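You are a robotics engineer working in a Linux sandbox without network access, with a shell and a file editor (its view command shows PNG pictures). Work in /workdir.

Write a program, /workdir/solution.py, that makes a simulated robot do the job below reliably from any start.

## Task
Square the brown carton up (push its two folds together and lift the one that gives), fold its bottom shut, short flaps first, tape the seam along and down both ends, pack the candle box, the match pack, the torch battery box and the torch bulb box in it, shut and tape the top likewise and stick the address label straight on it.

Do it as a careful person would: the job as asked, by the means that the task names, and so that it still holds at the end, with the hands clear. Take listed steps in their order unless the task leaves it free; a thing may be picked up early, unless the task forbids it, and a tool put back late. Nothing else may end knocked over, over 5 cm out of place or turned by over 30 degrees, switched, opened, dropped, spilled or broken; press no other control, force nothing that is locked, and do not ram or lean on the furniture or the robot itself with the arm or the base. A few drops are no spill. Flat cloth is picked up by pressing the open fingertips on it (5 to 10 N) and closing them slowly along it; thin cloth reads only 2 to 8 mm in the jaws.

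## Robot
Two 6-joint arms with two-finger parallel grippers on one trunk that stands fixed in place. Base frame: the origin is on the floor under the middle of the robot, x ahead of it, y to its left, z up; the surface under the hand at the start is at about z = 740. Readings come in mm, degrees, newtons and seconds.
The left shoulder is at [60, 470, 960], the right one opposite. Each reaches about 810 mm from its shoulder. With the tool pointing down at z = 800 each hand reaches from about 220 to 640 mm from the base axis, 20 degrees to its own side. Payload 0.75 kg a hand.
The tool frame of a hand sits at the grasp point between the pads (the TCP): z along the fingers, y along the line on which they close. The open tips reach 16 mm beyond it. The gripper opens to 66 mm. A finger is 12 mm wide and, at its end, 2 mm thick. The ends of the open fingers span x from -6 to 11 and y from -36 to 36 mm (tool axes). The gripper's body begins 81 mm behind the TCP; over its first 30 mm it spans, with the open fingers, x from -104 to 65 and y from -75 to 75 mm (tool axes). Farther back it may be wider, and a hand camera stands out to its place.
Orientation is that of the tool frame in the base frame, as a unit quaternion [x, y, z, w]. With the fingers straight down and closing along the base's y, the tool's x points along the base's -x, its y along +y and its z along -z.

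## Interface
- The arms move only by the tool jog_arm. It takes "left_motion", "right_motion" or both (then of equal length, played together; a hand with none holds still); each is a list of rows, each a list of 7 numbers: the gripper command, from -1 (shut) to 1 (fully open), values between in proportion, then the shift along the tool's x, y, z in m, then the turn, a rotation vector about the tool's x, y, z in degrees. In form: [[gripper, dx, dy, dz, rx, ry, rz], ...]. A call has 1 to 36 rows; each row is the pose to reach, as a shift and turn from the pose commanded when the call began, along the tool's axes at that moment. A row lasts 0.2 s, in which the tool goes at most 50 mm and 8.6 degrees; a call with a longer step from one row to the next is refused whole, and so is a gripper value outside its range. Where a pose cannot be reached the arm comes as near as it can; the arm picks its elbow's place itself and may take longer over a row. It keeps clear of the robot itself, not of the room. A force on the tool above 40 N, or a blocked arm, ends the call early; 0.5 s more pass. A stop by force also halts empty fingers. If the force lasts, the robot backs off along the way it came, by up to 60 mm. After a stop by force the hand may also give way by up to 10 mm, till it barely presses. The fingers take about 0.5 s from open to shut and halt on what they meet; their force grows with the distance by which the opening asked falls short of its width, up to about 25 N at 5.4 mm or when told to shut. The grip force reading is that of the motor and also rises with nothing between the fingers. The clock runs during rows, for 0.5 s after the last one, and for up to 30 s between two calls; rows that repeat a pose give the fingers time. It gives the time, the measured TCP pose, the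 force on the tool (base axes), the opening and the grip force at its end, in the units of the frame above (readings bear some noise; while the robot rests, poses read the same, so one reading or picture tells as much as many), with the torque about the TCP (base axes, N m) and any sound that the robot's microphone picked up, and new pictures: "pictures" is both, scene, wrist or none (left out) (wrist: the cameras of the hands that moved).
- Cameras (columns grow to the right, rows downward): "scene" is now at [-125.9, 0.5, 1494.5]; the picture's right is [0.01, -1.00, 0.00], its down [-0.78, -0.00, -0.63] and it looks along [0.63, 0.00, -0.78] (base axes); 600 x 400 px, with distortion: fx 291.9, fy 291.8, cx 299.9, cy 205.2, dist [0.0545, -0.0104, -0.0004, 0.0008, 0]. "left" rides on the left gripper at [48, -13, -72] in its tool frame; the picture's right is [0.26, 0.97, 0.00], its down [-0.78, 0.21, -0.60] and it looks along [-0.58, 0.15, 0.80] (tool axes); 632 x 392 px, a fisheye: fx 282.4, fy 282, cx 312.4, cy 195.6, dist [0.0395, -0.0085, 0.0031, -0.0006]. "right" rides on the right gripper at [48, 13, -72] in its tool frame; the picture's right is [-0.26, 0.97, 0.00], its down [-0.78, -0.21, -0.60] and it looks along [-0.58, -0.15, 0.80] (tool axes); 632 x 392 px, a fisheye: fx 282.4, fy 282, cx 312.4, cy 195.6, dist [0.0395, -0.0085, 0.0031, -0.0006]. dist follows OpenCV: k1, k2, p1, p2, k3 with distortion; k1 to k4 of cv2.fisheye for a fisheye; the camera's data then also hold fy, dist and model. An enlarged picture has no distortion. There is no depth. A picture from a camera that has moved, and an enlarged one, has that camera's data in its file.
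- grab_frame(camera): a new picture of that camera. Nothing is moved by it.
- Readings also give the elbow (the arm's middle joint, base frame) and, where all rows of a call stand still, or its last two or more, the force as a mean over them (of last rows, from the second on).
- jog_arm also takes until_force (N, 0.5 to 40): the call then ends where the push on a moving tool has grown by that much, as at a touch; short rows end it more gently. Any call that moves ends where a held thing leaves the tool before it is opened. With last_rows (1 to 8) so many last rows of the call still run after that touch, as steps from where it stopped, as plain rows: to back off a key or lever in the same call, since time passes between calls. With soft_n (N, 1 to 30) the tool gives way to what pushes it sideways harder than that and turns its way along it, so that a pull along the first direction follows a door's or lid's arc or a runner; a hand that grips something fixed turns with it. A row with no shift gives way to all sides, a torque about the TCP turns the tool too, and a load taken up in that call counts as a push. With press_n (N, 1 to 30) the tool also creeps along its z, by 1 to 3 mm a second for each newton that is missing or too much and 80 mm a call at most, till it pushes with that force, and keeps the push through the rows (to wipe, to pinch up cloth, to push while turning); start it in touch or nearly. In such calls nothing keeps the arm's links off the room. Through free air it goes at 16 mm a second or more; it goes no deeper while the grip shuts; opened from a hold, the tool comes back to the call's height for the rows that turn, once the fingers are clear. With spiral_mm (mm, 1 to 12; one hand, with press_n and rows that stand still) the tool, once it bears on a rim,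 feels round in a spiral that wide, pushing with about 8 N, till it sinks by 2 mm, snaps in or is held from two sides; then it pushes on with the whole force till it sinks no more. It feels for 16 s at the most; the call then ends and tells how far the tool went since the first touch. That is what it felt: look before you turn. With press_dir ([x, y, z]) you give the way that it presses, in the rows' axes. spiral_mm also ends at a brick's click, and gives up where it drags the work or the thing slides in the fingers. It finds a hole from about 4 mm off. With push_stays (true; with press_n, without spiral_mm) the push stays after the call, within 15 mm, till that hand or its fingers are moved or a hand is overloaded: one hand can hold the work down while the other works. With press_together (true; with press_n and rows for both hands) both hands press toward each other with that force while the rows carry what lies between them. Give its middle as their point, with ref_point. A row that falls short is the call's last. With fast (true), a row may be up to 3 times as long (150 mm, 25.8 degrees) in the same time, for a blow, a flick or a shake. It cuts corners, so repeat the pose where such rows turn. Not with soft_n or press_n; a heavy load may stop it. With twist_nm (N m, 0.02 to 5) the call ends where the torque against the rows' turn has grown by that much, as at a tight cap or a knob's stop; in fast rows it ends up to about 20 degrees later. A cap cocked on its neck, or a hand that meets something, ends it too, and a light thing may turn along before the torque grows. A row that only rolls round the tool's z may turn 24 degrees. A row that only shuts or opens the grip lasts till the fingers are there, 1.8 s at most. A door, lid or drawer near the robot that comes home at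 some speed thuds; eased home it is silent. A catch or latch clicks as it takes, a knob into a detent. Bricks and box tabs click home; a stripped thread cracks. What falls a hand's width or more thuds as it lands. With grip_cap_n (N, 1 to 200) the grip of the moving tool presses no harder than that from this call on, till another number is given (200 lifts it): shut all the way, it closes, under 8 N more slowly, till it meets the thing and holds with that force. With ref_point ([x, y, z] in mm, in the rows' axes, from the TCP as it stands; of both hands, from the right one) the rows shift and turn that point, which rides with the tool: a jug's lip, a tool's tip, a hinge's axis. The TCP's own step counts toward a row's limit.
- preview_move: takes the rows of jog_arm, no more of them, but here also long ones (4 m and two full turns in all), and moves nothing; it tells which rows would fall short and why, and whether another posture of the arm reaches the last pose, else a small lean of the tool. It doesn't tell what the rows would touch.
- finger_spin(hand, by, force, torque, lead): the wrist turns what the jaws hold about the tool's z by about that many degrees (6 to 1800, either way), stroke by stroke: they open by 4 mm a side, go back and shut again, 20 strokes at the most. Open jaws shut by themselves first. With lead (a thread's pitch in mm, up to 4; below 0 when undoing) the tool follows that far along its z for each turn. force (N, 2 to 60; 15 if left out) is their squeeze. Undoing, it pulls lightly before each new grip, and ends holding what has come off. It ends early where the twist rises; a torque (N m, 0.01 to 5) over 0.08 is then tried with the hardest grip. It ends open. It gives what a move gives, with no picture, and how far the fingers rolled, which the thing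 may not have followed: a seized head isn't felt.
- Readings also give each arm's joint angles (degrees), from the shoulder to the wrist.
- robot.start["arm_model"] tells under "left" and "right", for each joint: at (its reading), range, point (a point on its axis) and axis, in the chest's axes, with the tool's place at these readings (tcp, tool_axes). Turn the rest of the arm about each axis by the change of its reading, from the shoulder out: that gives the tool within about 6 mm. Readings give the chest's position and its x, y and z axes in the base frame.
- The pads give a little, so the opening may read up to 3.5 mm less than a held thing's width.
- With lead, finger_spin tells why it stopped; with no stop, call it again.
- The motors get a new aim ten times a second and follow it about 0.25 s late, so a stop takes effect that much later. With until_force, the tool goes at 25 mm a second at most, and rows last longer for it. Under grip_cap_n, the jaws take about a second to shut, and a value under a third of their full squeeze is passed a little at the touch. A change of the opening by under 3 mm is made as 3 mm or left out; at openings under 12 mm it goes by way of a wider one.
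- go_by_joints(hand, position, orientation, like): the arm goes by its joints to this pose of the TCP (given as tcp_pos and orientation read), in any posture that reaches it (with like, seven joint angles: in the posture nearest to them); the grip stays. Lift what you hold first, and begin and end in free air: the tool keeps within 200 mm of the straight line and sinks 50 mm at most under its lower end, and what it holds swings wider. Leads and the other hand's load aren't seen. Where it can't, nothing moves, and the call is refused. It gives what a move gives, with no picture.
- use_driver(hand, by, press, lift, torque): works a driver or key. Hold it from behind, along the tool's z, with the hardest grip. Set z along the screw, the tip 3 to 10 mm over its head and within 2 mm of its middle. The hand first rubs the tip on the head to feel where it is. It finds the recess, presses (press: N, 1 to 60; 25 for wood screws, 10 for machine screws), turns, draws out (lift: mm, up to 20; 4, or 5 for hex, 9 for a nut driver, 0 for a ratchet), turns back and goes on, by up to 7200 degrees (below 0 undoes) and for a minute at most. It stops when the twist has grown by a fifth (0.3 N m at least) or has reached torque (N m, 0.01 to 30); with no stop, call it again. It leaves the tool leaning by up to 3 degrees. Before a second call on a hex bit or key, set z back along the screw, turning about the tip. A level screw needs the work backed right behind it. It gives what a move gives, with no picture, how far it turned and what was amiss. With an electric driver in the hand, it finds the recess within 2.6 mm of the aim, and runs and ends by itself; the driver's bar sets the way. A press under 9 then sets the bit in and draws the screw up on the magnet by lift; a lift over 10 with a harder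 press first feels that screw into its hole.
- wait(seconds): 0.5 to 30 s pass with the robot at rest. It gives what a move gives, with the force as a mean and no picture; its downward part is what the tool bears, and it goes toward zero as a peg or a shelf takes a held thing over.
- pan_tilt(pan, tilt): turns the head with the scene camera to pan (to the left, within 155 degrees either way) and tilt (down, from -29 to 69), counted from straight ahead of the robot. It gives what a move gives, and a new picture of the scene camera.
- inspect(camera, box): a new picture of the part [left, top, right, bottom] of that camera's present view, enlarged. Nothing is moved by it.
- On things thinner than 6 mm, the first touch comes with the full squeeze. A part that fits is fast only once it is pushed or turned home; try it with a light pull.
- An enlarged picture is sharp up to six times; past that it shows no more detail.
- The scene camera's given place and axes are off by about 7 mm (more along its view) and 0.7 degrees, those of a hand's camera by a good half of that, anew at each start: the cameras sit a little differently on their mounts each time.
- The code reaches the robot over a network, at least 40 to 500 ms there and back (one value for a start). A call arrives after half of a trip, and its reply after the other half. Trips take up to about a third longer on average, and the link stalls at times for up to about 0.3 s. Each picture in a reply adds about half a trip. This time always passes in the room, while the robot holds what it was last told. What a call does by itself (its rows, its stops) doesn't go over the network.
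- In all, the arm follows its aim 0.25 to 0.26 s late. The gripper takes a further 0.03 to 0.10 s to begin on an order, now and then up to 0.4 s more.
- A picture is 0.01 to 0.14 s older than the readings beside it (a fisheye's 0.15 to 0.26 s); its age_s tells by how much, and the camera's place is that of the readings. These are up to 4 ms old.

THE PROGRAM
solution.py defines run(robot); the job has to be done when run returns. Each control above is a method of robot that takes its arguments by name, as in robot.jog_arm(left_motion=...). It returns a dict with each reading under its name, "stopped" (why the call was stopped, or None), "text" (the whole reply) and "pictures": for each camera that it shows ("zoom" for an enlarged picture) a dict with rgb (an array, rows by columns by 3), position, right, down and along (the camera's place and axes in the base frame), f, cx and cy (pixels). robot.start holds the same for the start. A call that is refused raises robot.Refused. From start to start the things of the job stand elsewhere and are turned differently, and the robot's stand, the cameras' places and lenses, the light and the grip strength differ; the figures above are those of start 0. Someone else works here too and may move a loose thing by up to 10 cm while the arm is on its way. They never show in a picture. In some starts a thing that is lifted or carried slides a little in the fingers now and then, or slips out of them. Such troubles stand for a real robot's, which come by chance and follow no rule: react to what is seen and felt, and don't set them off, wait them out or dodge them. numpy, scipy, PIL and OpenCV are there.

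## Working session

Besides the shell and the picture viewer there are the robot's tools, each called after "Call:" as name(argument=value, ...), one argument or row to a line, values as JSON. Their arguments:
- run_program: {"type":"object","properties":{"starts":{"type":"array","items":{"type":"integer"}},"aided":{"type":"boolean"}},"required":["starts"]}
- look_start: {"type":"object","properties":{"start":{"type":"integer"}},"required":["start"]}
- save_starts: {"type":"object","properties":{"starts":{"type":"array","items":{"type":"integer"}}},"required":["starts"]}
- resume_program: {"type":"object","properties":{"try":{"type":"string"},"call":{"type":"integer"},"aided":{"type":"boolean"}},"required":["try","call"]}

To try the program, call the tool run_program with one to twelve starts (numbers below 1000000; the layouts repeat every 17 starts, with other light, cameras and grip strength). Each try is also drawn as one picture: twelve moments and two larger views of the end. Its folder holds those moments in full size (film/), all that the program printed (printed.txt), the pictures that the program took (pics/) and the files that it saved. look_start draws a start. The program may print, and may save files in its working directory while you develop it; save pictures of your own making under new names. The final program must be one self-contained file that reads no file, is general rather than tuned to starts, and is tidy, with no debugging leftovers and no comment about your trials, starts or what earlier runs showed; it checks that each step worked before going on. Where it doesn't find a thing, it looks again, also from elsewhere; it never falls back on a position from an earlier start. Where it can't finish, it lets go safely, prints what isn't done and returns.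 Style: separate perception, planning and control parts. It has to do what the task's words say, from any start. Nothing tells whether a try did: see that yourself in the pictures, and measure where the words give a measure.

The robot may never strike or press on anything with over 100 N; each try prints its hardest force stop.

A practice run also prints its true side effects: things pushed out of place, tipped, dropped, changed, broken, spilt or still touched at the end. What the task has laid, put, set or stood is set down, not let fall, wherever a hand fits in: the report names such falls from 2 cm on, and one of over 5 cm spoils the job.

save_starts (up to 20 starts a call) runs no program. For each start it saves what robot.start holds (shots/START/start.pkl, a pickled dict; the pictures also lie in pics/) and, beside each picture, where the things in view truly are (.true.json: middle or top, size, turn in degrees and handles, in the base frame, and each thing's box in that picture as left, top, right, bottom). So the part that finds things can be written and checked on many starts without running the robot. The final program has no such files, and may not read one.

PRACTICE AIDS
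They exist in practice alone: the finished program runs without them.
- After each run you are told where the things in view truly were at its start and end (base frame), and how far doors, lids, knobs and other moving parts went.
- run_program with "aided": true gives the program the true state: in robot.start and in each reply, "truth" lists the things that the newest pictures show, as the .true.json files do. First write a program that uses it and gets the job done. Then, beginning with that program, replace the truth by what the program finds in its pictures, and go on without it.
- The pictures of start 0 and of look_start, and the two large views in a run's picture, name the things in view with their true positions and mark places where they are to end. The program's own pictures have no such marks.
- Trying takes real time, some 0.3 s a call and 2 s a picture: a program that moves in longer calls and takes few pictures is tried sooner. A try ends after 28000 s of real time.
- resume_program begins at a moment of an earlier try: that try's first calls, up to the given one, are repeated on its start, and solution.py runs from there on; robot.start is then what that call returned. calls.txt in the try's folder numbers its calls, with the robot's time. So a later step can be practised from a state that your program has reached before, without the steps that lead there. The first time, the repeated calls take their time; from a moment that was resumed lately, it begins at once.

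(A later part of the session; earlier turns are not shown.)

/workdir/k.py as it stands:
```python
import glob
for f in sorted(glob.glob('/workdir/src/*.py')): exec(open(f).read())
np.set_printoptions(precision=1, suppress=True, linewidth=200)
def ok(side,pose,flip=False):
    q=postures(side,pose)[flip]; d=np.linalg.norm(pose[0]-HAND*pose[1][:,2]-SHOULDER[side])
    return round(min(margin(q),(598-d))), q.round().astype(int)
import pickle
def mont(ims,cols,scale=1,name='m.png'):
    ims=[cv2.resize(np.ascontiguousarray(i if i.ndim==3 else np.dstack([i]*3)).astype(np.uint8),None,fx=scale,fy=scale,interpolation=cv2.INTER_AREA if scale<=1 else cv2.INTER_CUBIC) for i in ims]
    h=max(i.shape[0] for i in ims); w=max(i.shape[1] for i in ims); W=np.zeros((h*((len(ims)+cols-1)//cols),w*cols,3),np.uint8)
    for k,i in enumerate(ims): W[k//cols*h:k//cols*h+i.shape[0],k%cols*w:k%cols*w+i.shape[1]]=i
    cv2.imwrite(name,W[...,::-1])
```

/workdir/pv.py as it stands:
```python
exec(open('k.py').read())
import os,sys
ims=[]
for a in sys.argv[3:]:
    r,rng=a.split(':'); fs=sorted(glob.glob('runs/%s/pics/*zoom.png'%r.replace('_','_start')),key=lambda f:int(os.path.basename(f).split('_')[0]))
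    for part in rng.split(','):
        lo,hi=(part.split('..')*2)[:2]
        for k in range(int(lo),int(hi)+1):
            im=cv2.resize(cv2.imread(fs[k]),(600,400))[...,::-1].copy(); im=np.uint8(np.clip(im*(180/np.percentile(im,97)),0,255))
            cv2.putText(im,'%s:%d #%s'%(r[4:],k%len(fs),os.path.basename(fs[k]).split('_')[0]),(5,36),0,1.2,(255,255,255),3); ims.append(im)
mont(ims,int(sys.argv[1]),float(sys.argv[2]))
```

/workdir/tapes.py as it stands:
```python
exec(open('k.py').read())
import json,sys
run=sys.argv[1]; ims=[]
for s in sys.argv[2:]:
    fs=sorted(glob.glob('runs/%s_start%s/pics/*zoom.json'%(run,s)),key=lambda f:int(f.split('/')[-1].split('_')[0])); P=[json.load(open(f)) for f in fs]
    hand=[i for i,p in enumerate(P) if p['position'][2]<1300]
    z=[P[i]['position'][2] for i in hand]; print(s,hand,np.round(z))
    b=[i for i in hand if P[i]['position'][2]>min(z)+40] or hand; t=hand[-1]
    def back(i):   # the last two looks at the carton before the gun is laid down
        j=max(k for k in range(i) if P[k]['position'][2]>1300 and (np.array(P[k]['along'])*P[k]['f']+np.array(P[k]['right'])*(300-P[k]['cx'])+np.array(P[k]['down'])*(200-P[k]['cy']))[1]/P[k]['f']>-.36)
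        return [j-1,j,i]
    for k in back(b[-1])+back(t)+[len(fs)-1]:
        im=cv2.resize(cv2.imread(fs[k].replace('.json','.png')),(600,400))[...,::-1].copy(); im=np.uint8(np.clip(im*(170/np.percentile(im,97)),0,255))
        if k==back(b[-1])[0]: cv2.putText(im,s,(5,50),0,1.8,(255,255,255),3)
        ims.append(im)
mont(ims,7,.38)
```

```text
truly, at the start (base frame, mm): brown carton middle [333.0, -149.0, 742.0], turned -56.0 degrees; candle box middle [396.0, 187.0, 758.0], turned 156.0 degrees; brown carton inside top [296.0, -174.0, 823.0], turned -56.0 degrees; match pack middle [491.0, 72.0, 755.0], turned 0.0 degrees; torch battery box middle [335.0, 352.0, 755.0], turned -5.0 degrees; torch bulb box middle [324.0, 43.0, 757.0], turned 48.0 degrees; address label middle [516.0, 227.0, 815.0], turned -83.0 degrees; brown carton left wall middle [313.0, -120.0, 748.0], turned to 2.0 degrees (shut 90.0, open 0.0); brown carton left top flap middle [386.0, -71.0, 748.0], turned to 0.0 degrees (shut 90.0, open 0.0); brown carton left bottom flap middle [241.0, -169.0, 748.0], turned to 0.0 degrees (shut 90.0, open 0.0); brown carton front top flap middle [409.0, -97.0, 742.0], turned to 0.0 degrees (shut 90.0, open 0.0); brown carton front bottom flap middle [257.0, -200.0, 742.0], turned to 0.0 degrees (shut 90.0, open 0.0); brown carton back wall middle [423.0, -281.0, 751.0], turned to 178.0 degrees (shut 90.0, open 0.0); brown carton back top flap middle [498.0, -230.0, 751.0], turned to 0.0 degrees (shut 90.0, open 0.0); brown carton back bottom flap middle [347.0, -332.0, 751.0], turned to 0.0 degrees (shut 90.0, open 0.0); label feeder middle [542.0, 230.0, 777.0], turned -83.0 degrees
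truly, at the end (base frame, mm): brown carton middle [412.0, -131.0, 792.0], turned -44.0 degrees; candle box middle [365.0, -217.0, 764.0], turned 137.0 degrees; brown carton inside top [356.0, -190.0, 748.0], turned -44.0 degrees; match pack middle [337.0, -221.0, 795.0], turned -42.0 degrees; torch battery box middle [385.0, -161.0, 797.0], turned -42.0 degrees; torch bulb box middle [364.0, -144.0, 763.0], turned 137.0 degrees; address label middle [379.0, -165.0, 845.0], turned -135.0 degrees; red tape gun middle [410.0, -493.0, 769.0], turned 12.0 degrees; brown carton right top flap middle [412.0, -245.0, 837.0], turned to 93.4 degrees (shut 90.0, open 0.0); brown carton back top flap middle [330.0, -223.0, 843.0], turned to 90.3 degrees (shut 90.0, open 0.0); brown carton right wall middle [442.0, -272.0, 792.0], turned to 88.5 degrees (shut 90.0, open 0.0); brown carton back wall middle [302.0, -252.0, 792.0], turned to 91.5 degrees (shut 90.0, open 0.0); label feeder middle [542.0, 230.0, 777.0], turned -83.0 degrees; brown carton front top flap middle [384.0, -160.0, 843.0], turned to 90.3 degrees (shut 90.0, open 0.0); brown carton back bottom flap middle [330.0, -223.0, 742.0], turned to 90.0 degrees (shut 90.0, open 0.0); brown carton left top flap middle [302.0, -138.0, 838.0], turned to 91.2 degrees (shut 90.0, open 0.0)
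truly, parts that move: brown carton left wall turns from 90 (shut) to 0 (open) degrees: 2 at the start, 2 to 135 on the way, 88.5 at the end; brown carton left top flap turns from 90 (shut) to 0 (open) degrees: 0 at the start, 0 to 151.4 on the way, 91.2 at the end; brown carton left bottom flap turns from 90 (shut) to 0 (open) degrees: 0 at the start, 0 to 155.9 on the way, 89.7 at the end; brown carton front top flap turns from 90 (shut) to 0 (open) degrees: 0 at the start, -76.2 to 90.4 on the way, 90.3 at the end; brown carton front bottom flap turns from 90 (shut) to 0 (open) degrees: 0 at the start, -3.5 to 90.4 on the way, 90 at the end; brown carton back wall turns from 90 (shut) to 0 (open) degrees: 178 at the start, 45 to 178 on the way, 91.5 at the end; brown carton back top flap turns from 90 (shut) to 0 (open) degrees: 0 at the start, -80.5 to 90.4 on the way, 90.3 at the end; brown carton back bottom flap turns from 90 (shut) to 0 (open) degrees: 0 at the start, -9.5 to 90.5 on the way, 90 at the end
The carton is packed, taped and labelled.

start 101: the program ran to its end; ended at 1752 s after 890 calls; force stops 0; side effects: none; picture: runs/136_start101/film.png
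truly, at the start (base frame, mm): brown carton middle [392.0, -206.0, 742.0], turned -81.0 degrees; candle box middle [490.0, 55.0, 758.0], turned -141.0 degrees; brown carton inside top [348.0, -213.0, 823.0], turned -81.0 degrees; match pack middle [305.0, 10.0, 755.0], turned -9.0 degrees; torch battery box middle [511.0, 178.0, 755.0], turned -110.0 degrees; torch bulb box middle [353.0, 296.0, 757.0], turned 84.0 degrees; address label middle [622.0, 76.0, 815.0], turned -72.0 degrees; brown carton left wall middle [387.0, -172.0, 748.0], turned to 2.0 degrees (shut 90.0, open 0.0); brown carton left bottom flap middle [300.0, -186.0, 748.0], turned to 0.0 degrees (shut 90.0, open 0.0); brown carton front bottom flap middle [302.0, -221.0, 742.0], turned to 0.0 degrees (shut 90.0, open 0.0); brown carton left top flap middle [473.0, -157.0, 748.0], turned to 0.0 degrees (shut 90.0, open 0.0); brown carton front top flap middle [483.0, -191.0, 742.0], turned to 0.0 degrees (shut 90.0, open 0.0); brown carton back wall middle [418.0, -364.0, 751.0], turned to 178.0 degrees (shut 90.0, open 0.0); brown carton back bottom flap middle [328.0, -379.0, 751.0], turned to 0.0 degrees (shut 90.0, open 0.0); brown carton back top flap middle [508.0, -349.0, 751.0], turned to 0.0 degrees (shut 90.0, open 0.0); label feeder middle [647.0, 84.0, 777.0], turned -72.0 degrees
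truly, at the end (base frame, mm): brown carton middle [403.0, -133.0, 792.0], turned -43.0 degrees; candle box middle [355.0, -218.0, 764.0], turned -43.0 degrees; brown carton inside top [348.0, -193.0, 748.0], turned -43.0 degrees; match pack middle [330.0, -221.0, 795.0], turned -48.0 degrees; torch battery box middle [377.0, -165.0, 797.0], turned -43.0 degrees; torch bulb box middle [353.0, -145.0, 763.0], turned 137.0 degrees; address label middle [373.0, -167.0, 845.0], turned -132.0 degrees; red tape gun middle [496.0, -573.0, 769.0], turned -21.0 degrees; brown carton right top flap middle [404.0, -244.0, 837.0], turned to 93.2 degrees (shut 90.0, open 0.0); brown carton back top flap middle [319.0, -223.0, 843.0], turned to 90.4 degrees (shut 90.0, open 0.0); brown carton right wall middle [433.0, -272.0, 792.0], turned to 90.6 degrees (shut 90.0, open 0.0); brown carton back wall middle [291.0, -252.0, 792.0], turned to 89.4 degrees (shut 90.0, open 0.0); brown carton front top flap middle [376.0, -163.0, 843.0], turned to 90.4 degrees (shut 90.0, open 0.0); brown carton back bottom flap middle [319.0, -223.0, 742.0], turned to 90.0 degrees (shut 90.0, open 0.0); brown carton left top flap middle [291.0, -142.0, 838.0], turned to 92.2 degrees (shut 90.0, open 0.0)
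truly, parts that move: brown carton left wall turns from 90 (shut) to 0 (open) degrees: 2 at the start, 2 to 135 on the way, 90.6 at the end; brown carton left bottom flap turns from 90 (shut) to 0 (open) degrees: 0 at the start, 0 to 153.2 on the way, 89.7 at the end; brown carton front bottom flap turns from 90 (shut) to 0 (open) degrees: 0 at the start, -3.1 to 90.5 on the way, 90 at the end; brown carton left top flap turns from 90 (shut) to 0 (open) degrees: 0 at the start, 0 to 152.8 on the way, 92.2 at the end; brown carton front top flap turns from 90 (shut) to 0 (open) degrees: 0 at the start, -75.8 to 90.5 on the way, 90.4 at the end; brown carton back wall turns from 90 (shut) to 0 (open) degrees: 178 at the start, 45 to 178 on the way, 89.4 at the end; brown carton back bottom flap turns from 90 (shut) to 0 (open) degrees: 0 at the start, -9.6 to 90.5 on the way, 90 at the end; brown carton back top flap turns from 90 (shut) to 0 (open) degrees: 0 at the start, -77 to 90.5 on the way, 90.4 at the end
The carton is packed, taped and labelled.

start 102: the program ran to its end; ended at 1537 s after 885 calls; force stops 0; side effects: none; picture: runs/136_start102/film.png
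truly, at the start (base frame, mm): brown carton middle [440.0, -270.0, 742.0], turned -90.0 degrees; candle box middle [425.0, 94.0, 758.0], turned 14.0 degrees; brown carton inside top [395.0, -270.0, 823.0], turned -90.0 degrees; match pack middle [310.0, 14.0, 755.0], turned 174.0 degrees; torch battery box middle [329.0, 131.0, 755.0], turned 153.0 degrees; torch bulb box middle [465.0, -98.0, 757.0], turned 85.0 degrees; address label middle [535.0, 50.0, 815.0], turned -90.0 degrees; brown carton back wall middle [440.0, -430.0, 751.0], turned to 178.0 degrees (shut 90.0, open 0.0); brown carton back bottom flap middle [349.0, -430.0, 751.0], turned to 0.0 degrees (shut 90.0, open 0.0); brown carton back top flap middle [531.0, -430.0, 751.0], turned to 0.0 degrees (shut 90.0, open 0.0); brown carton left wall middle [440.0, -235.0, 748.0], turned to 2.0 degrees (shut 90.0, open 0.0); brown carton front bottom flap middle [349.0, -270.0, 742.0], turned to 0.0 degrees (shut 90.0, open 0.0); brown carton front top flap middle [531.0, -270.0, 742.0], turned to 0.0 degrees (shut 90.0, open 0.0); brown carton left bottom flap middle [353.0, -235.0, 748.0], turned to 0.0 degrees (shut 90.0, open 0.0); brown carton left top flap middle [527.0, -235.0, 748.0], turned to 0.0 degrees (shut 90.0, open 0.0); red tape gun middle [454.0, -663.0, 769.0], turned 5.0 degrees
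truly, at the end (base frame, mm): brown carton middle [401.0, -134.0, 792.0], turned -40.0 degrees; candle box middle [357.0, -222.0, 764.0], turned 141.0 degrees; brown carton inside top [348.0, -196.0, 748.0], turned -40.0 degrees; match pack middle [333.0, -228.0, 796.0], turned 136.0 degrees; torch battery box middle [374.0, -166.0, 797.0], turned 141.0 degrees; address label middle [363.0, -166.0, 845.0], turned -131.0 degrees; red tape gun middle [462.0, -667.0, 769.0], turned 3.0 degrees; brown carton right top flap middle [406.0, -247.0, 837.0], turned to 92.4 degrees (shut 90.0, open 0.0); brown carton back top flap middle [323.0, -229.0, 843.0], turned to 90.3 degrees (shut 90.0, open 0.0); brown carton back wall middle [297.0, -260.0, 792.0], turned to 91.1 degrees (shut 90.0, open 0.0); brown carton right wall middle [438.0, -273.0, 792.0], turned to 88.9 degrees (shut 90.0, open 0.0); brown carton front top flap middle [374.0, -165.0, 843.0], turned to 90.4 degrees (shut 90.0, open 0.0); brown carton back bottom flap middle [323.0, -229.0, 742.0], turned to 90.0 degrees (shut 90.0, open 0.0); brown carton left top flap middle [291.0, -147.0, 838.0], turned to 91.5 degrees (shut 90.0, open 0.0)
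truly, parts that move: brown carton back wall turns from 90 (shut) to 0 (open) degrees: 178 at the start, 45 to 178 on the way, 91.1 at the end; brown carton back bottom flap turns from 90 (shut) to 0 (open) degrees: 0 at the start, -9 to 90.4 on the way, 90 at the end; brown carton back top flap turns from 90 (shut) to 0 (open) degrees: 0 at the start, -77.7 to 90.5 on the way, 90.3 at the end; brown carton left wall turns from 90 (shut) to 0 (open) degrees: 2 at the start, 2 to 135 on the way, 88.9 at the end; brown carton front bottom flap turns from 90 (shut) to 0 (open) degrees: 0 at the start, -2.7 to 90.4 on the way, 90 at the end; brown carton front top flap turns from 90 (shut) to 0 (open) degrees: 0 at the start, -76.8 to 90.5 on the way, 90.4 at the end; brown carton left bottom flap turns from 90 (shut) to 0 (open) degrees: 0 at the start, 0 to 155.4 on the way, 89.7 at the end; brown carton left top flap turns from 90 (shut) to 0 (open) degrees: 0 at the start, 0 to 150.4 on the way, 91.5 at the end
The carton is packed, taped and labelled.

start 103: the program ran to its end; ended at 1741 s after 884 calls; force stops 0; side effects: none; picture: runs/136_start103/film.png
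truly, at the start (base frame, mm): candle box middle [346.0, 26.0, 758.0], turned -110.0 degrees; brown carton inside top [394.0, -208.0, 823.0], turned -86.0 degrees; match pack middle [483.0, 26.0, 755.0], turned -123.0 degrees; torch battery box middle [379.0, 230.0, 755.0], turned -41.0 degrees; torch bulb box middle [573.0, 69.0, 757.0], turned 169.0 degrees; address label middle [517.0, 196.0, 815.0], turned -67.0 degrees; brown carton back wall middle [450.0, -364.0, 751.0], turned to 178.0 degrees (shut 90.0, open 0.0); brown carton back bottom flap middle [359.0, -370.0, 751.0], turned to 0.0 degrees (shut 90.0, open 0.0); brown carton front bottom flap middle [347.0, -211.0, 742.0], turned to 0.0 degrees (shut 90.0, open 0.0); brown carton left wall middle [436.0, -169.0, 748.0], turned to 2.0 degrees (shut 90.0, open 0.0); brown carton left bottom flap middle [348.0, -176.0, 748.0], turned to 0.0 degrees (shut 90.0, open 0.0); brown carton back top flap middle [541.0, -357.0, 751.0], turned to 0.0 degrees (shut 90.0, open 0.0); brown carton front top flap middle [529.0, -198.0, 742.0], turned to 0.0 degrees (shut 90.0, open 0.0); brown carton left top flap middle [523.0, -163.0, 748.0], turned to 0.0 degrees (shut 90.0, open 0.0)
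truly, at the end (base frame, mm): brown carton middle [408.0, -132.0, 792.0], turned -44.0 degrees; torch battery box middle [377.0, -163.0, 797.0], turned -44.0 degrees; address label middle [375.0, -164.0, 845.0], turned -133.0 degrees; brown carton right top flap middle [407.0, -244.0, 839.0], turned to 90.6 degrees (shut 90.0, open 0.0); brown carton back top flap middle [323.0, -221.0, 843.0], turned to 90.2 degrees (shut 90.0, open 0.0); brown carton right wall middle [436.0, -272.0, 792.0], turned to 90.2 degrees (shut 90.0, open 0.0); red tape gun middle [554.0, -586.0, 769.0], turned -2.0 degrees; brown carton back wall middle [295.0, -250.0, 792.0], turned to 89.8 degrees (shut 90.0, open 0.0); label feeder middle [541.0, 206.0, 777.0], turned -67.0 degrees; brown carton front top flap middle [380.0, -162.0, 843.0], turned to 90.3 degrees (shut 90.0, open 0.0); brown carton back bottom flap middle [323.0, -221.0, 742.0], turned to 90.0 degrees (shut 90.0, open 0.0); brown carton left top flap middle [296.0, -139.0, 839.0], turned to 90.4 degrees (shut 90.0, open 0.0)
truly, parts that move: brown carton back wall turns from 90 (shut) to 0 (open) degrees: 178 at the start, 45 to 178 on the way, 89.8 at the end; brown carton back bottom flap turns from 90 (shut) to 0 (open) degrees: 0 at the start, -9 to 90.6 on the way, 90 at the end; brown carton front bottom flap turns from 90 (shut) to 0 (open) degrees: 0 at the start, -3 to 90.6 on the way, 90 at the end; brown carton left wall turns from 90 (shut) to 0 (open) degrees: 2 at the start, 2 to 135 on the way, 90.2 at the end; brown carton left bottom flap turns from 90 (shut) to 0 (open) degrees: 0 at the start, 0 to 154.1 on the way, 89.7 at the end; brown carton back top flap turns from 90 (shut) to 0 (open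) degrees: 0 at the start, -78.1 to 90.4 on the way, 90.2 at the end; brown carton front top flap turns from 90 (shut) to 0 (open) degrees: 0 at the start, -75.8 to 90.4 on the way, 90.3 at the end; brown carton left top flap turns from 90 (shut) to 0 (open) degrees: 0 at the start, 0 to 151.9 on the way, 90.4 at the end
The carton is packed, taped and labelled.

start 104: the program ran to its end; ended at 1673 s after 872 calls; force stops 0; side effects: none; picture: runs/136_start104/film.png
truly, at the start (base frame, mm): brown carton middle [360.0, -188.0, 742.0], turned -84.0 degrees; candle box middle [331.0, 35.0, 758.0], turned -82.0 degrees; brown carton inside top [316.0, -192.0, 823.0], turned -84.0 degrees; match pack middle [423.0, 274.0, 755.0], turned 151.0 degrees; torch battery box middle [394.0, 131.0, 755.0], turned -91.0 degrees; torch bulb box middle [554.0, -69.0, 757.0], turned -68.0 degrees; address label middle [573.0, 160.0, 815.0], turned -67.0 degrees; brown carton back wall middle [377.0, -347.0, 751.0], turned to 178.0 degrees (shut 90.0, open 0.0); brown carton back top flap middle [467.0, -338.0, 751.0], turned to 0.0 degrees (shut 90.0, open 0.0); brown carton front top flap middle [451.0, -178.0, 742.0], turned to 0.0 degrees (shut 90.0, open 0.0); brown carton back bottom flap middle [286.0, -356.0, 751.0], turned to 0.0 degrees (shut 90.0, open 0.0); brown carton left wall middle [357.0, -153.0, 748.0], turned to 2.0 degrees (shut 90.0, open 0.0); brown carton left top flap middle [444.0, -144.0, 748.0], turned to 0.0 degrees (shut 90.0, open 0.0); brown carton front bottom flap middle [270.0, -197.0, 742.0], turned to 0.0 degrees (shut 90.0, open 0.0); brown carton left bottom flap middle [270.0, -162.0, 748.0], turned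 to 0.0 degrees (shut 90.0, open 0.0); label feeder middle [596.0, 170.0, 777.0], turned -67.0 degrees
truly, at the end (base frame, mm): brown carton middle [416.0, -128.0, 792.0], turned -41.0 degrees; candle box middle [372.0, -215.0, 764.0], turned -41.0 degrees; brown carton inside top [362.0, -190.0, 748.0], turned -41.0 degrees; match pack middle [346.0, -218.0, 796.0], turned 134.0 degrees; torch battery box middle [392.0, -157.0, 797.0], turned -42.0 degrees; torch bulb box middle [367.0, -143.0, 763.0], turned -41.0 degrees; address label middle [382.0, -158.0, 845.0], turned -132.0 degrees; brown carton right top flap middle [419.0, -240.0, 835.0], turned to 95.3 degrees (shut 90.0, open 0.0); brown carton back top flap middle [335.0, -221.0, 843.0], turned to 90.4 degrees (shut 90.0, open 0.0); red tape gun middle [560.0, -545.0, 769.0], turned -6.0 degrees; brown carton back wall middle [308.0, -251.0, 792.0], turned to 90.1 degrees (shut 90.0, open 0.0); brown carton right wall middle [450.0, -267.0, 792.0], turned to 89.9 degrees (shut 90.0, open 0.0); brown carton front top flap middle [389.0, -159.0, 843.0], turned to 90.5 degrees (shut 90.0, open 0.0); brown carton back bottom flap middle [335.0, -221.0, 742.0], turned to 90.0 degrees (shut 90.0, open 0.0); label feeder middle [596.0, 170.0, 777.0], turned -67.0 degrees; brown carton left top flap middle [305.0, -139.0, 836.0], turned to 93.9 degrees (shut 90.0, open 0.0)
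truly, parts that move: brown carton back wall turns from 90 (shut) to 0 (open) degrees: 178 at the start, 45 to 178 on the way, 90.1 at the end; brown carton back top flap turns from 90 (shut) to 0 (open) degrees: 0 at the start, -79.1 to 90.6 on the way, 90.4 at the end; brown carton front top flap turns from 90 (shut) to 0 (open) degrees: 0 at the start, -79.3 to 90.6 on the way, 90.5 at the end; brown carton back bottom flap turns from 90 (shut) to 0 (open) degrees: 0 at the start, -8.8 to 90.4 on the way, 90 at the end; brown carton left wall turns from 90 (shut) to 0 (open) degrees: 2 at the start, 2 to 135 on the way, 89.9 at the end; brown carton left top flap turns from 90 (shut) to 0 (open) degrees: 0 at the start, 0 to 151.1 on the way, 93.9 at the end; brown carton front bottom flap turns from 90 (shut) to 0 (open) degrees: 0 at the start, -5.4 to 90.4 on the way, 90 at the end; brown carton left bottom flap turns from 90 (shut) to 0 (open) degrees: 0 at the start, 0 to 154.2 on the way, 89.7 at the end
The carton is packed, taped and labelled.

start 105: the program ran to its end; ended at 1568 s after 935 calls; force stops 0; side effects: none; picture: runs/136_start105/film.png
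truly, at the start (base frame, mm): brown carton middle [440.0, -270.0, 742.0], turned -90.0 degrees; candle box middle [497.0, -68.0, 758.0], turned -76.0 degrees; brown carton inside top [395.0, -270.0, 823.0], turned -90.0 degrees; match pack middle [437.0, 113.0, 755.0], turned 179.0 degrees; torch battery box middle [341.0, 155.0, 755.0], turned 71.0 degrees; torch bulb box middle [322.0, -9.0, 757.0], turned -62.0 degrees; address label middle [535.0, 50.0, 815.0], turned -90.0 degrees; brown carton left bottom flap middle [353.0, -235.0, 748.0], turned to 0.0 degrees (shut 90.0, open 0.0); brown carton front bottom flap middle [349.0, -270.0, 742.0], turned to 0.0 degrees (shut 90.0, open 0.0); brown carton left wall middle [440.0, -235.0, 748.0], turned to 2.0 degrees (shut 90.0, open 0.0); brown carton left top flap middle [527.0, -235.0, 748.0], turned to 0.0 degrees (shut 90.0, open 0.0); brown carton back bottom flap middle [349.0, -430.0, 751.0], turned to 0.0 degrees (shut 90.0, open 0.0); brown carton front top flap middle [531.0, -270.0, 742.0], turned to 0.0 degrees (shut 90.0, open 0.0); brown carton back wall middle [440.0, -430.0, 751.0], turned to 178.0 degrees (shut 90.0, open 0.0); brown carton back top flap middle [531.0, -430.0, 751.0], turned to 0.0 degrees (shut 90.0, open 0.0); label feeder middle [561.0, 50.0, 777.0], turned -90.0 degrees
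truly, at the end (base frame, mm): brown carton middle [413.0, -134.0, 792.0], turned -43.0 degrees; candle box middle [365.0, -218.0, 764.0], turned -43.0 degrees; brown carton inside top [357.0, -194.0, 748.0], turned -43.0 degrees; match pack middle [340.0, -223.0, 795.0], turned 134.0 degrees; torch battery box middle [382.0, -164.0, 797.0], turned 137.0 degrees; torch bulb box middle [359.0, -148.0, 763.0], turned -43.0 degrees; address label middle [378.0, -163.0, 845.0], turned -133.0 degrees; red tape gun middle [457.0, -667.0, 769.0], turned 3.0 degrees; brown carton right top flap middle [413.0, -246.0, 837.0], turned to 93.2 degrees (shut 90.0, open 0.0); brown carton back top flap middle [330.0, -225.0, 843.0], turned to 90.4 degrees (shut 90.0, open 0.0); brown carton right wall middle [443.0, -274.0, 792.0], turned to 89.5 degrees (shut 90.0, open 0.0); brown carton back wall middle [302.0, -255.0, 792.0], turned to 90.5 degrees (shut 90.0, open 0.0); brown carton front top flap middle [385.0, -164.0, 843.0], turned to 90.4 degrees (shut 90.0, open 0.0); brown carton back bottom flap middle [330.0, -225.0, 742.0], turned to 90.0 degrees (shut 90.0, open 0.0); brown carton left top flap middle [302.0, -142.0, 838.0], turned to 91.9 degrees (shut 90.0, open 0.0)
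truly, parts that move: brown carton left bottom flap turns from 90 (shut) to 0 (open) degrees: 0 at the start, 0 to 153.7 on the way, 89.7 at the end; brown carton front bottom flap turns from 90 (shut) to 0 (open) degrees: 0 at the start, -3.2 to 90.6 on the way, 90 at the end; brown carton left wall turns from 90 (shut) to 0 (open) degrees: 2 at the start, 2 to 135 on the way, 89.5 at the end; brown carton left top flap turns from 90 (shut) to 0 (open) degrees: 0 at the start, 0 to 151.3 on the way, 91.9 at the end; brown carton back bottom flap turns from 90 (shut) to 0 (open) degrees: 0 at the start, -10.2 to 90.6 on the way, 90 at the end; brown carton front top flap turns from 90 (shut) to 0 (open) degrees: 0 at the start, -80.3 to 90.5 on the way, 90.4 at the end; brown carton back wall turns from 90 (shut) to 0 (open) degrees: 178 at the start, 45 to 178 on the way, 90.5 at the end; brown carton back top flap turns from 90 (shut) to 0 (open) degrees: 0 at the start, -77.8 to 90.5 on the way, 90.4 at the end
The carton is packed, taped and labelled.

start 106: the program ran to its end; ended at 1742 s after 870 calls; force stops 0; side effects: none; picture: runs/136_start106/film.png
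truly, at the start (base frame, mm): candle box middle [343.0, -64.0, 758.0], turned 137.0 degrees; brown carton inside top [395.0, -320.0, 823.0], turned -90.0 degrees; match pack middle [321.0, 88.0, 755.0], turned 153.0 degrees; torch battery box middle [417.0, 84.0, 755.0], turned -140.0 degrees; torch bulb box middle [571.0, -166.0, 757.0], turned 114.0 degrees; address label middle [535.0, 0.0, 815.0], turned -90.0 degrees; brown carton left wall middle [440.0, -285.0, 748.0], turned to 2.0 degrees (shut 90.0, open 0.0); brown carton back wall middle [440.0, -480.0, 751.0], turned to 178.0 degrees (shut 90.0, open 0.0); brown carton front bottom flap middle [349.0, -320.0, 742.0], turned to 0.0 degrees (shut 90.0, open 0.0); brown carton left bottom flap middle [353.0, -285.0, 748.0], turned to 0.0 degrees (shut 90.0, open 0.0); brown carton back bottom flap middle [349.0, -480.0, 751.0], turned to 0.0 degrees (shut 90.0, open 0.0); brown carton front top flap middle [531.0, -320.0, 742.0], turned to 0.0 degrees (shut 90.0, open 0.0); brown carton left top flap middle [527.0, -285.0, 748.0], turned to 0.0 degrees (shut 90.0, open 0.0); brown carton back top flap middle [531.0, -480.0, 751.0], turned to 0.0 degrees (shut 90.0, open 0.0); label feeder middle [561.0, 0.0, 777.0], turned -90.0 degrees; red tape gun middle [454.0, -713.0, 769.0], turned 5.0 degrees
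truly, at the end (base frame, mm): brown carton middle [410.0, -131.0, 792.0], turned -43.0 degrees; candle box middle [364.0, -218.0, 764.0], turned 138.0 degrees; brown carton inside top [354.0, -191.0, 748.0], turned -43.0 degrees; match pack middle [338.0, -221.0, 796.0], turned 132.0 degrees; torch battery box middle [381.0, -162.0, 797.0], turned -42.0 degrees; torch bulb box middle [358.0, -148.0, 763.0], turned 138.0 degrees; address label middle [379.0, -162.0, 845.0], turned -135.0 degrees; brown carton right top flap middle [411.0, -243.0, 836.0], turned to 94.1 degrees (shut 90.0, open 0.0); brown carton back top flap middle [327.0, -222.0, 843.0], turned to 90.4 degrees (shut 90.0, open 0.0); red tape gun middle [458.0, -719.0, 769.0], turned 4.0 degrees; brown carton back wall middle [299.0, -252.0, 792.0], turned to 90.3 degrees (shut 90.0, open 0.0); brown carton right wall middle [440.0, -271.0, 792.0], turned to 89.7 degrees (shut 90.0, open 0.0); brown carton front top flap middle [382.0, -161.0, 843.0], turned to 90.5 degrees (shut 90.0, open 0.0); brown carton back bottom flap middle [327.0, -222.0, 742.0], turned to 90.0 degrees (shut 90.0, open 0.0); brown carton left top flap middle [299.0, -140.0, 836.0], turned to 94.3 degrees (shut 90.0, open 0.0)
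truly, parts that move: brown carton left wall turns from 90 (shut) to 0 (open) degrees: 2 at the start, 2 to 135 on the way, 89.7 at the end; brown carton back wall turns from 90 (shut) to 0 (open) degrees: 178 at the start, 45 to 178 on the way, 90.3 at the end; brown carton front bottom flap turns from 90 (shut) to 0 (open) degrees: 0 at the start, -3.5 to 90.6 on the way, 90 at the end; brown carton left bottom flap turns from 90 (shut) to 0 (open) degrees: 0 at the start, 0 to 154 on the way, 89.7 at the end; brown carton back bottom flap turns from 90 (shut) to 0 (open) degrees: 0 at the start, -9.3 to 90.6 on the way, 90 at the end; brown carton front top flap turns from 90 (shut) to 0 (open) degrees: 0 at the start, -75.9 to 90.6 on the way, 90.5 at the end; brown carton left top flap turns from 90 (shut) to 0 (open) degrees: 0 at the start, 0 to 153.3 on the way, 94.3 at the end; brown carton back top flap turns from 90 (shut) to 0 (open) degrees: 0 at the start, -78.4 to 90.6 on the way, 90.4 at the end
The carton is packed, taped and labelled.

start 107: the program ran to its end; ended at 1480 s after 887 calls; force stops 0; side effects: none; picture: runs/136_start107/film.png
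truly, at the start (base frame, mm): brown carton middle [467.0, -233.0, 742.0], turned -89.0 degrees; candle box middle [348.0, -15.0, 758.0], turned 25.0 degrees; brown carton inside top [422.0, -233.0, 823.0], turned -89.0 degrees; match pack middle [288.0, 164.0, 755.0], turned -177.0 degrees; torch battery box middle [387.0, 97.0, 755.0], turned 178.0 degrees; torch bulb box middle [458.0, -49.0, 757.0], turned -45.0 degrees; address label middle [506.0, 84.0, 815.0], turned -74.0 degrees; brown carton left bottom flap middle [379.0, -199.0, 748.0], turned to 0.0 degrees (shut 90.0, open 0.0); brown carton front bottom flap middle [375.0, -234.0, 742.0], turned to 0.0 degrees (shut 90.0, open 0.0); label feeder middle [531.0, 91.0, 777.0], turned -74.0 degrees; brown carton left wall middle [466.0, -198.0, 748.0], turned to 2.0 degrees (shut 90.0, open 0.0); brown carton back bottom flap middle [377.0, -394.0, 751.0], turned to 0.0 degrees (shut 90.0, open 0.0); brown carton left top flap middle [554.0, -197.0, 748.0], turned to 0.0 degrees (shut 90.0, open 0.0); brown carton front top flap middle [558.0, -232.0, 742.0], turned to 0.0 degrees (shut 90.0, open 0.0); brown carton back wall middle [469.0, -393.0, 751.0], turned to 178.0 degrees (shut 90.0, open 0.0); brown carton back top flap middle [560.0, -392.0, 751.0], turned to 0.0 degrees (shut 90.0, open 0.0)
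truly, at the end (base frame, mm): brown carton middle [407.0, -134.0, 792.0], turned -44.0 degrees; candle box middle [357.0, -220.0, 764.0], turned 137.0 degrees; brown carton inside top [350.0, -193.0, 748.0], turned -44.0 degrees; match pack middle [328.0, -220.0, 795.0], turned 135.0 degrees; torch battery box middle [376.0, -164.0, 797.0], turned 136.0 degrees; torch bulb box middle [358.0, -148.0, 763.0], turned -44.0 degrees; address label middle [372.0, -165.0, 845.0], turned -135.0 degrees; red tape gun middle [429.0, -589.0, 769.0], turned 19.0 degrees; brown carton right top flap middle [404.0, -246.0, 836.0], turned to 94.8 degrees (shut 90.0, open 0.0); brown carton back top flap middle [322.0, -223.0, 843.0], turned to 90.4 degrees (shut 90.0, open 0.0); brown carton right wall middle [433.0, -275.0, 792.0], turned to 89.6 degrees (shut 90.0, open 0.0); brown carton back wall middle [293.0, -252.0, 792.0], turned to 90.4 degrees (shut 90.0, open 0.0); brown carton front top flap middle [379.0, -163.0, 843.0], turned to 90.5 degrees (shut 90.0, open 0.0); brown carton back bottom flap middle [322.0, -223.0, 742.0], turned to 90.0 degrees (shut 90.0, open 0.0); brown carton left top flap middle [296.0, -139.0, 836.0], turned to 94.3 degrees (shut 90.0, open 0.0); label feeder middle [531.0, 91.0, 777.0], turned -74.0 degrees
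truly, parts that move: brown carton left bottom flap turns from 90 (shut) to 0 (open) degrees: 0 at the start, 0 to 154.5 on the way, 89.7 at the end; brown carton front bottom flap turns from 90 (shut) to 0 (open) degrees: 0 at the start, -3.2 to 90.5 on the way, 90 at the end; brown carton left wall turns from 90 (shut) to 0 (open) degrees: 2 at the start, 2 to 135 on the way, 89.6 at the end; brown carton back bottom flap turns from 90 (shut) to 0 (open) degrees: 0 at the start, -7.3 to 90.5 on the way, 90 at the end; brown carton left top flap turns from 90 (shut) to 0 (open) degrees: 0 at the start, 0 to 153.6 on the way, 94.3 at the end; brown carton front top flap turns from 90 (shut) to 0 (open) degrees: 0 at the start, -74.6 to 90.6 on the way, 90.5 at the end; brown carton back wall turns from 90 (shut) to 0 (open) degrees: 178 at the start, 45 to 178 on the way, 90.4 at the end; brown carton back top flap turns from 90 (shut) to 0 (open) degrees: 0 at the start, -78.9 to 90.6 on the way, 90.4 at the end
The carton is packed, taped and labelled.

start 108: the program ran to its end; ended at 1674 s after 917 calls; force stops 0; side effects: none; picture: runs/136_start108/film.png
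truly, at the start (base frame, mm): brown carton middle [509.0, -240.0, 742.0], turned -87.0 degrees; candle box middle [404.0, -17.0, 758.0], turned 93.0 degrees; brown carton inside top [465.0, -243.0, 823.0], turned -87.0 degrees; match pack middle [381.0, 86.0, 755.0], turned -55.0 degrees; torch battery box middle [506.0, 161.0, 755.0], turned 106.0 degrees; torch bulb box middle [572.0, -1.0, 757.0], turned 60.0 degrees; address label middle [612.0, 143.0, 815.0], turned -96.0 degrees; brown carton left bottom flap middle [420.0, -210.0, 748.0], turned to 0.0 degrees (shut 90.0, open 0.0); brown carton front bottom flap middle [418.0, -245.0, 742.0], turned to 0.0 degrees (shut 90.0, open 0.0); brown carton left wall middle [507.0, -205.0, 748.0], turned to 2.0 degrees (shut 90.0, open 0.0); brown carton back bottom flap middle [427.0, -405.0, 751.0], turned to 0.0 degrees (shut 90.0, open 0.0); brown carton back wall middle [518.0, -400.0, 751.0], turned to 178.0 degrees (shut 90.0, open 0.0); label feeder middle [637.0, 140.0, 777.0], turned -96.0 degrees; brown carton left top flap middle [595.0, -200.0, 748.0], turned to 0.0 degrees (shut 90.0, open 0.0); brown carton front top flap middle [601.0, -235.0, 742.0], turned to 0.0 degrees (shut 90.0, open 0.0); brown carton back top flap middle [609.0, -395.0, 751.0], turned to 0.0 degrees (shut 90.0, open 0.0)
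truly, at the end (base frame, mm): brown carton middle [436.0, -133.0, 792.0], turned -43.0 degrees; candle box middle [385.0, -215.0, 764.0], turned 138.0 degrees; brown carton inside top [380.0, -192.0, 748.0], turned -43.0 degrees; match pack middle [361.0, -219.0, 795.0], turned 133.0 degrees; torch battery box middle [406.0, -161.0, 797.0], turned 137.0 degrees; torch bulb box middle [383.0, -144.0, 763.0], turned 137.0 degrees; address label middle [405.0, -164.0, 845.0], turned -133.0 degrees; red tape gun middle [512.0, -635.0, 769.0], turned -18.0 degrees; brown carton right top flap middle [436.0, -245.0, 837.0], turned to 93.3 degrees (shut 90.0, open 0.0); brown carton back top flap middle [352.0, -223.0, 843.0], turned to 90.4 degrees (shut 90.0, open 0.0); brown carton back wall middle [325.0, -252.0, 792.0], turned to 90.1 degrees (shut 90.0, open 0.0); brown carton right wall middle [466.0, -272.0, 792.0], turned to 89.9 degrees (shut 90.0, open 0.0); brown carton front top flap middle [408.0, -162.0, 843.0], turned to 90.5 degrees (shut 90.0, open 0.0); brown carton back bottom flap middle [352.0, -223.0, 742.0], turned to 90.0 degrees (shut 90.0, open 0.0); brown carton left top flap middle [325.0, -140.0, 837.0], turned to 92.9 degrees (shut 90.0, open 0.0)
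truly, parts that move: brown carton left bottom flap turns from 90 (shut) to 0 (open) degrees: 0 at the start, 0 to 153.2 on the way, 89.7 at the end; brown carton front bottom flap turns from 90 (shut) to 0 (open) degrees: 0 at the start, -4.6 to 90.5 on the way, 90 at the end; brown carton left wall turns from 90 (shut) to 0 (open) degrees: 2 at the start, 2 to 135 on the way, 89.9 at the end; brown carton back bottom flap turns from 90 (shut) to 0 (open) degrees: 0 at the start, -9.9 to 90.5 on the way, 90 at the end; brown carton back wall turns from 90 (shut) to 0 (open) degrees: 178 at the start, 45 to 178 on the way, 90.1 at the end; brown carton left top flap turns from 90 (shut) to 0 (open) degrees: 0 at the start, 0 to 152.7 on the way, 92.9 at the end; brown carton front top flap turns from 90 (shut) to 0 (open) degrees: 0 at the start, -76.7 to 90.5 on the way, 90.5 at the end; brown carton back top flap turns from 90 (shut) to 0 (open) degrees: 0 at the start, -77 to 90.5 on the way, 90.4 at the end
The carton is packed, taped and labelled.
```

```bash
cd /workdir && python3 tapes.py 136 97 98 99 100 101 102 >/dev/null && cp m.png m0.png && python3 tapes.py 136 103 104 105 106 107 108 >/dev/null && cp m.png m1.png; for s in 99 102 103; do python3 tapes.py 136 $s; done; cmp solution.py keep/v136.py && cmp solution.py runs/136_start97/solution.py && echo same
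```

```text
99 [91, 137] [1017.  939.]
102 [80, 124] [1020.  940.]
103 [77, 122] [1018.  941.]
same
```

View /workdir/m0.png

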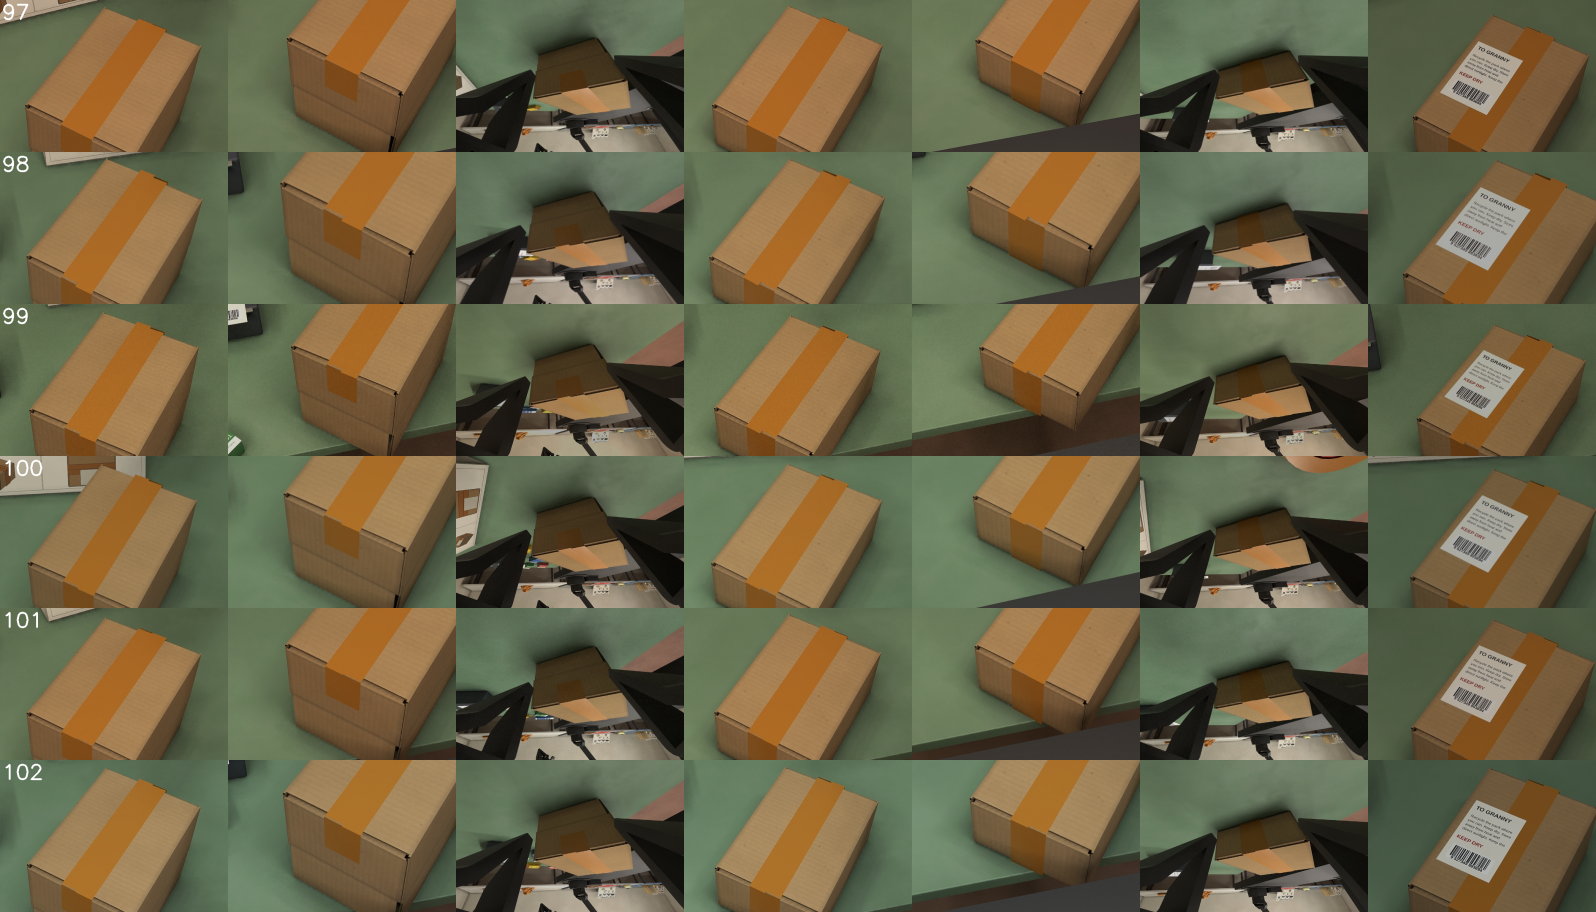

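View /workdir/m1.png

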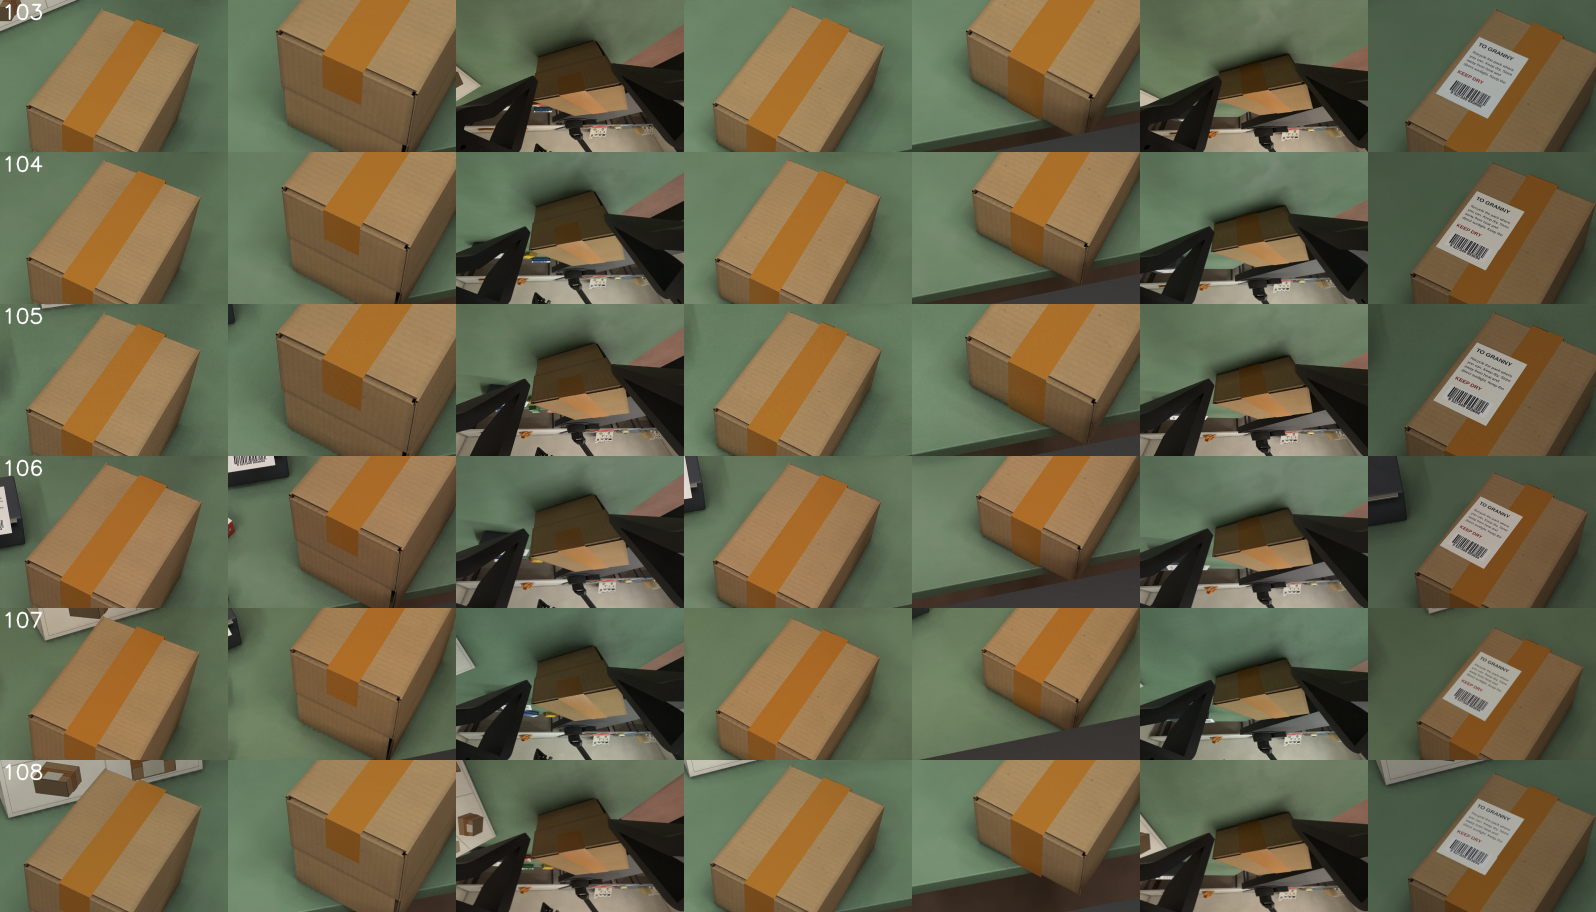

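```bash
cd /workdir && python3 pv.py 6 .44 136_99:111,117,120,124,126,127 136_102:98,104,107,111,113,114 136_103:96,102,105,109,111,112
```

```text
(no output)
```

View /workdir/m.png

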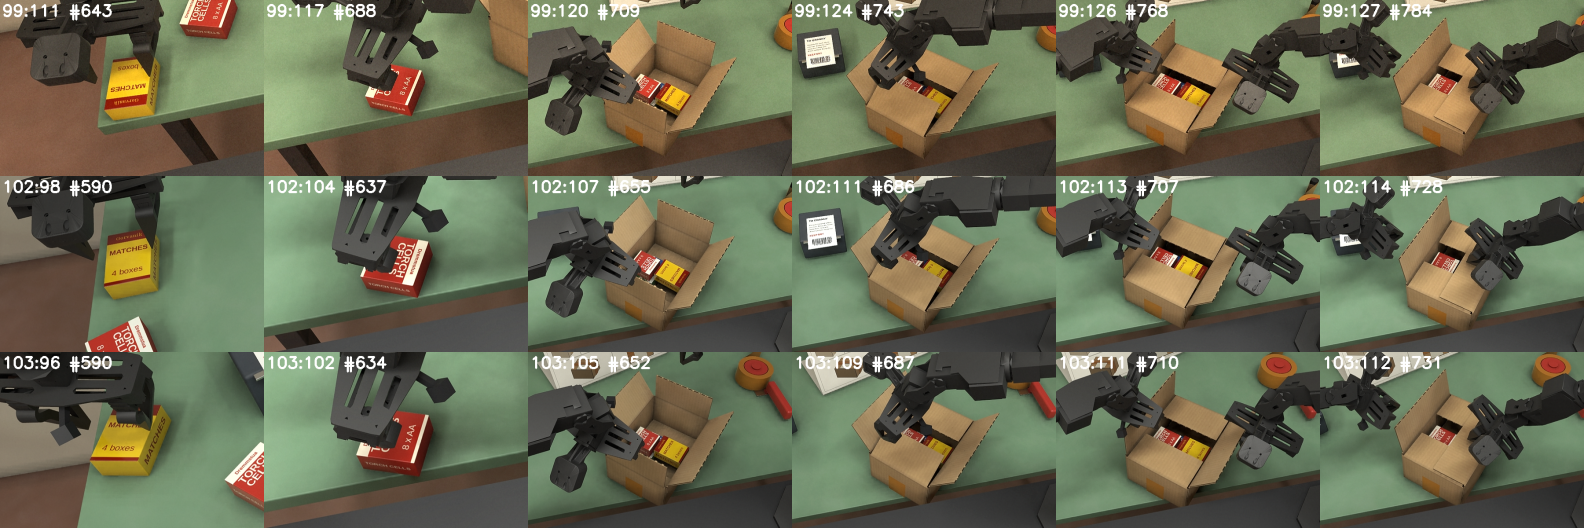

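```bash
cd /workdir && python3 pv.py 3 .8 136_99:114 136_102:101 136_103:99; cat runs/136_start*/printed.txt | sort | uniq -c; grep -nE "#.*\b(run|runs|trial|start [0-9]|earlier)\b" solution.py | cut -c1-140; head -22 solution.py | cut -c1-140
```

```text
     12 The carton is packed, taped and labelled.
536:# The gun's axes run from its handle to its roller, towards its blade and, as it lies, up.
"""Squares a flat carton up, tapes its bottom, packs four boxes, tapes its top and labels it.

Lengths are in mm and angles in degrees, in the robot's base frame.
Parts: geometry, arm model, control, perception, planning, the steps of the job.
"""
from contextlib import contextmanager, suppress
from itertools import product, takewhile

import cv2
import numpy as np
from scipy.optimize import least_squares
from scipy.spatial.transform import Rotation


class Failed(Exception):
    """A step did not work."""


class GunLost(Failed):
    """The tape gun has fallen so that it cannot be used again."""
```

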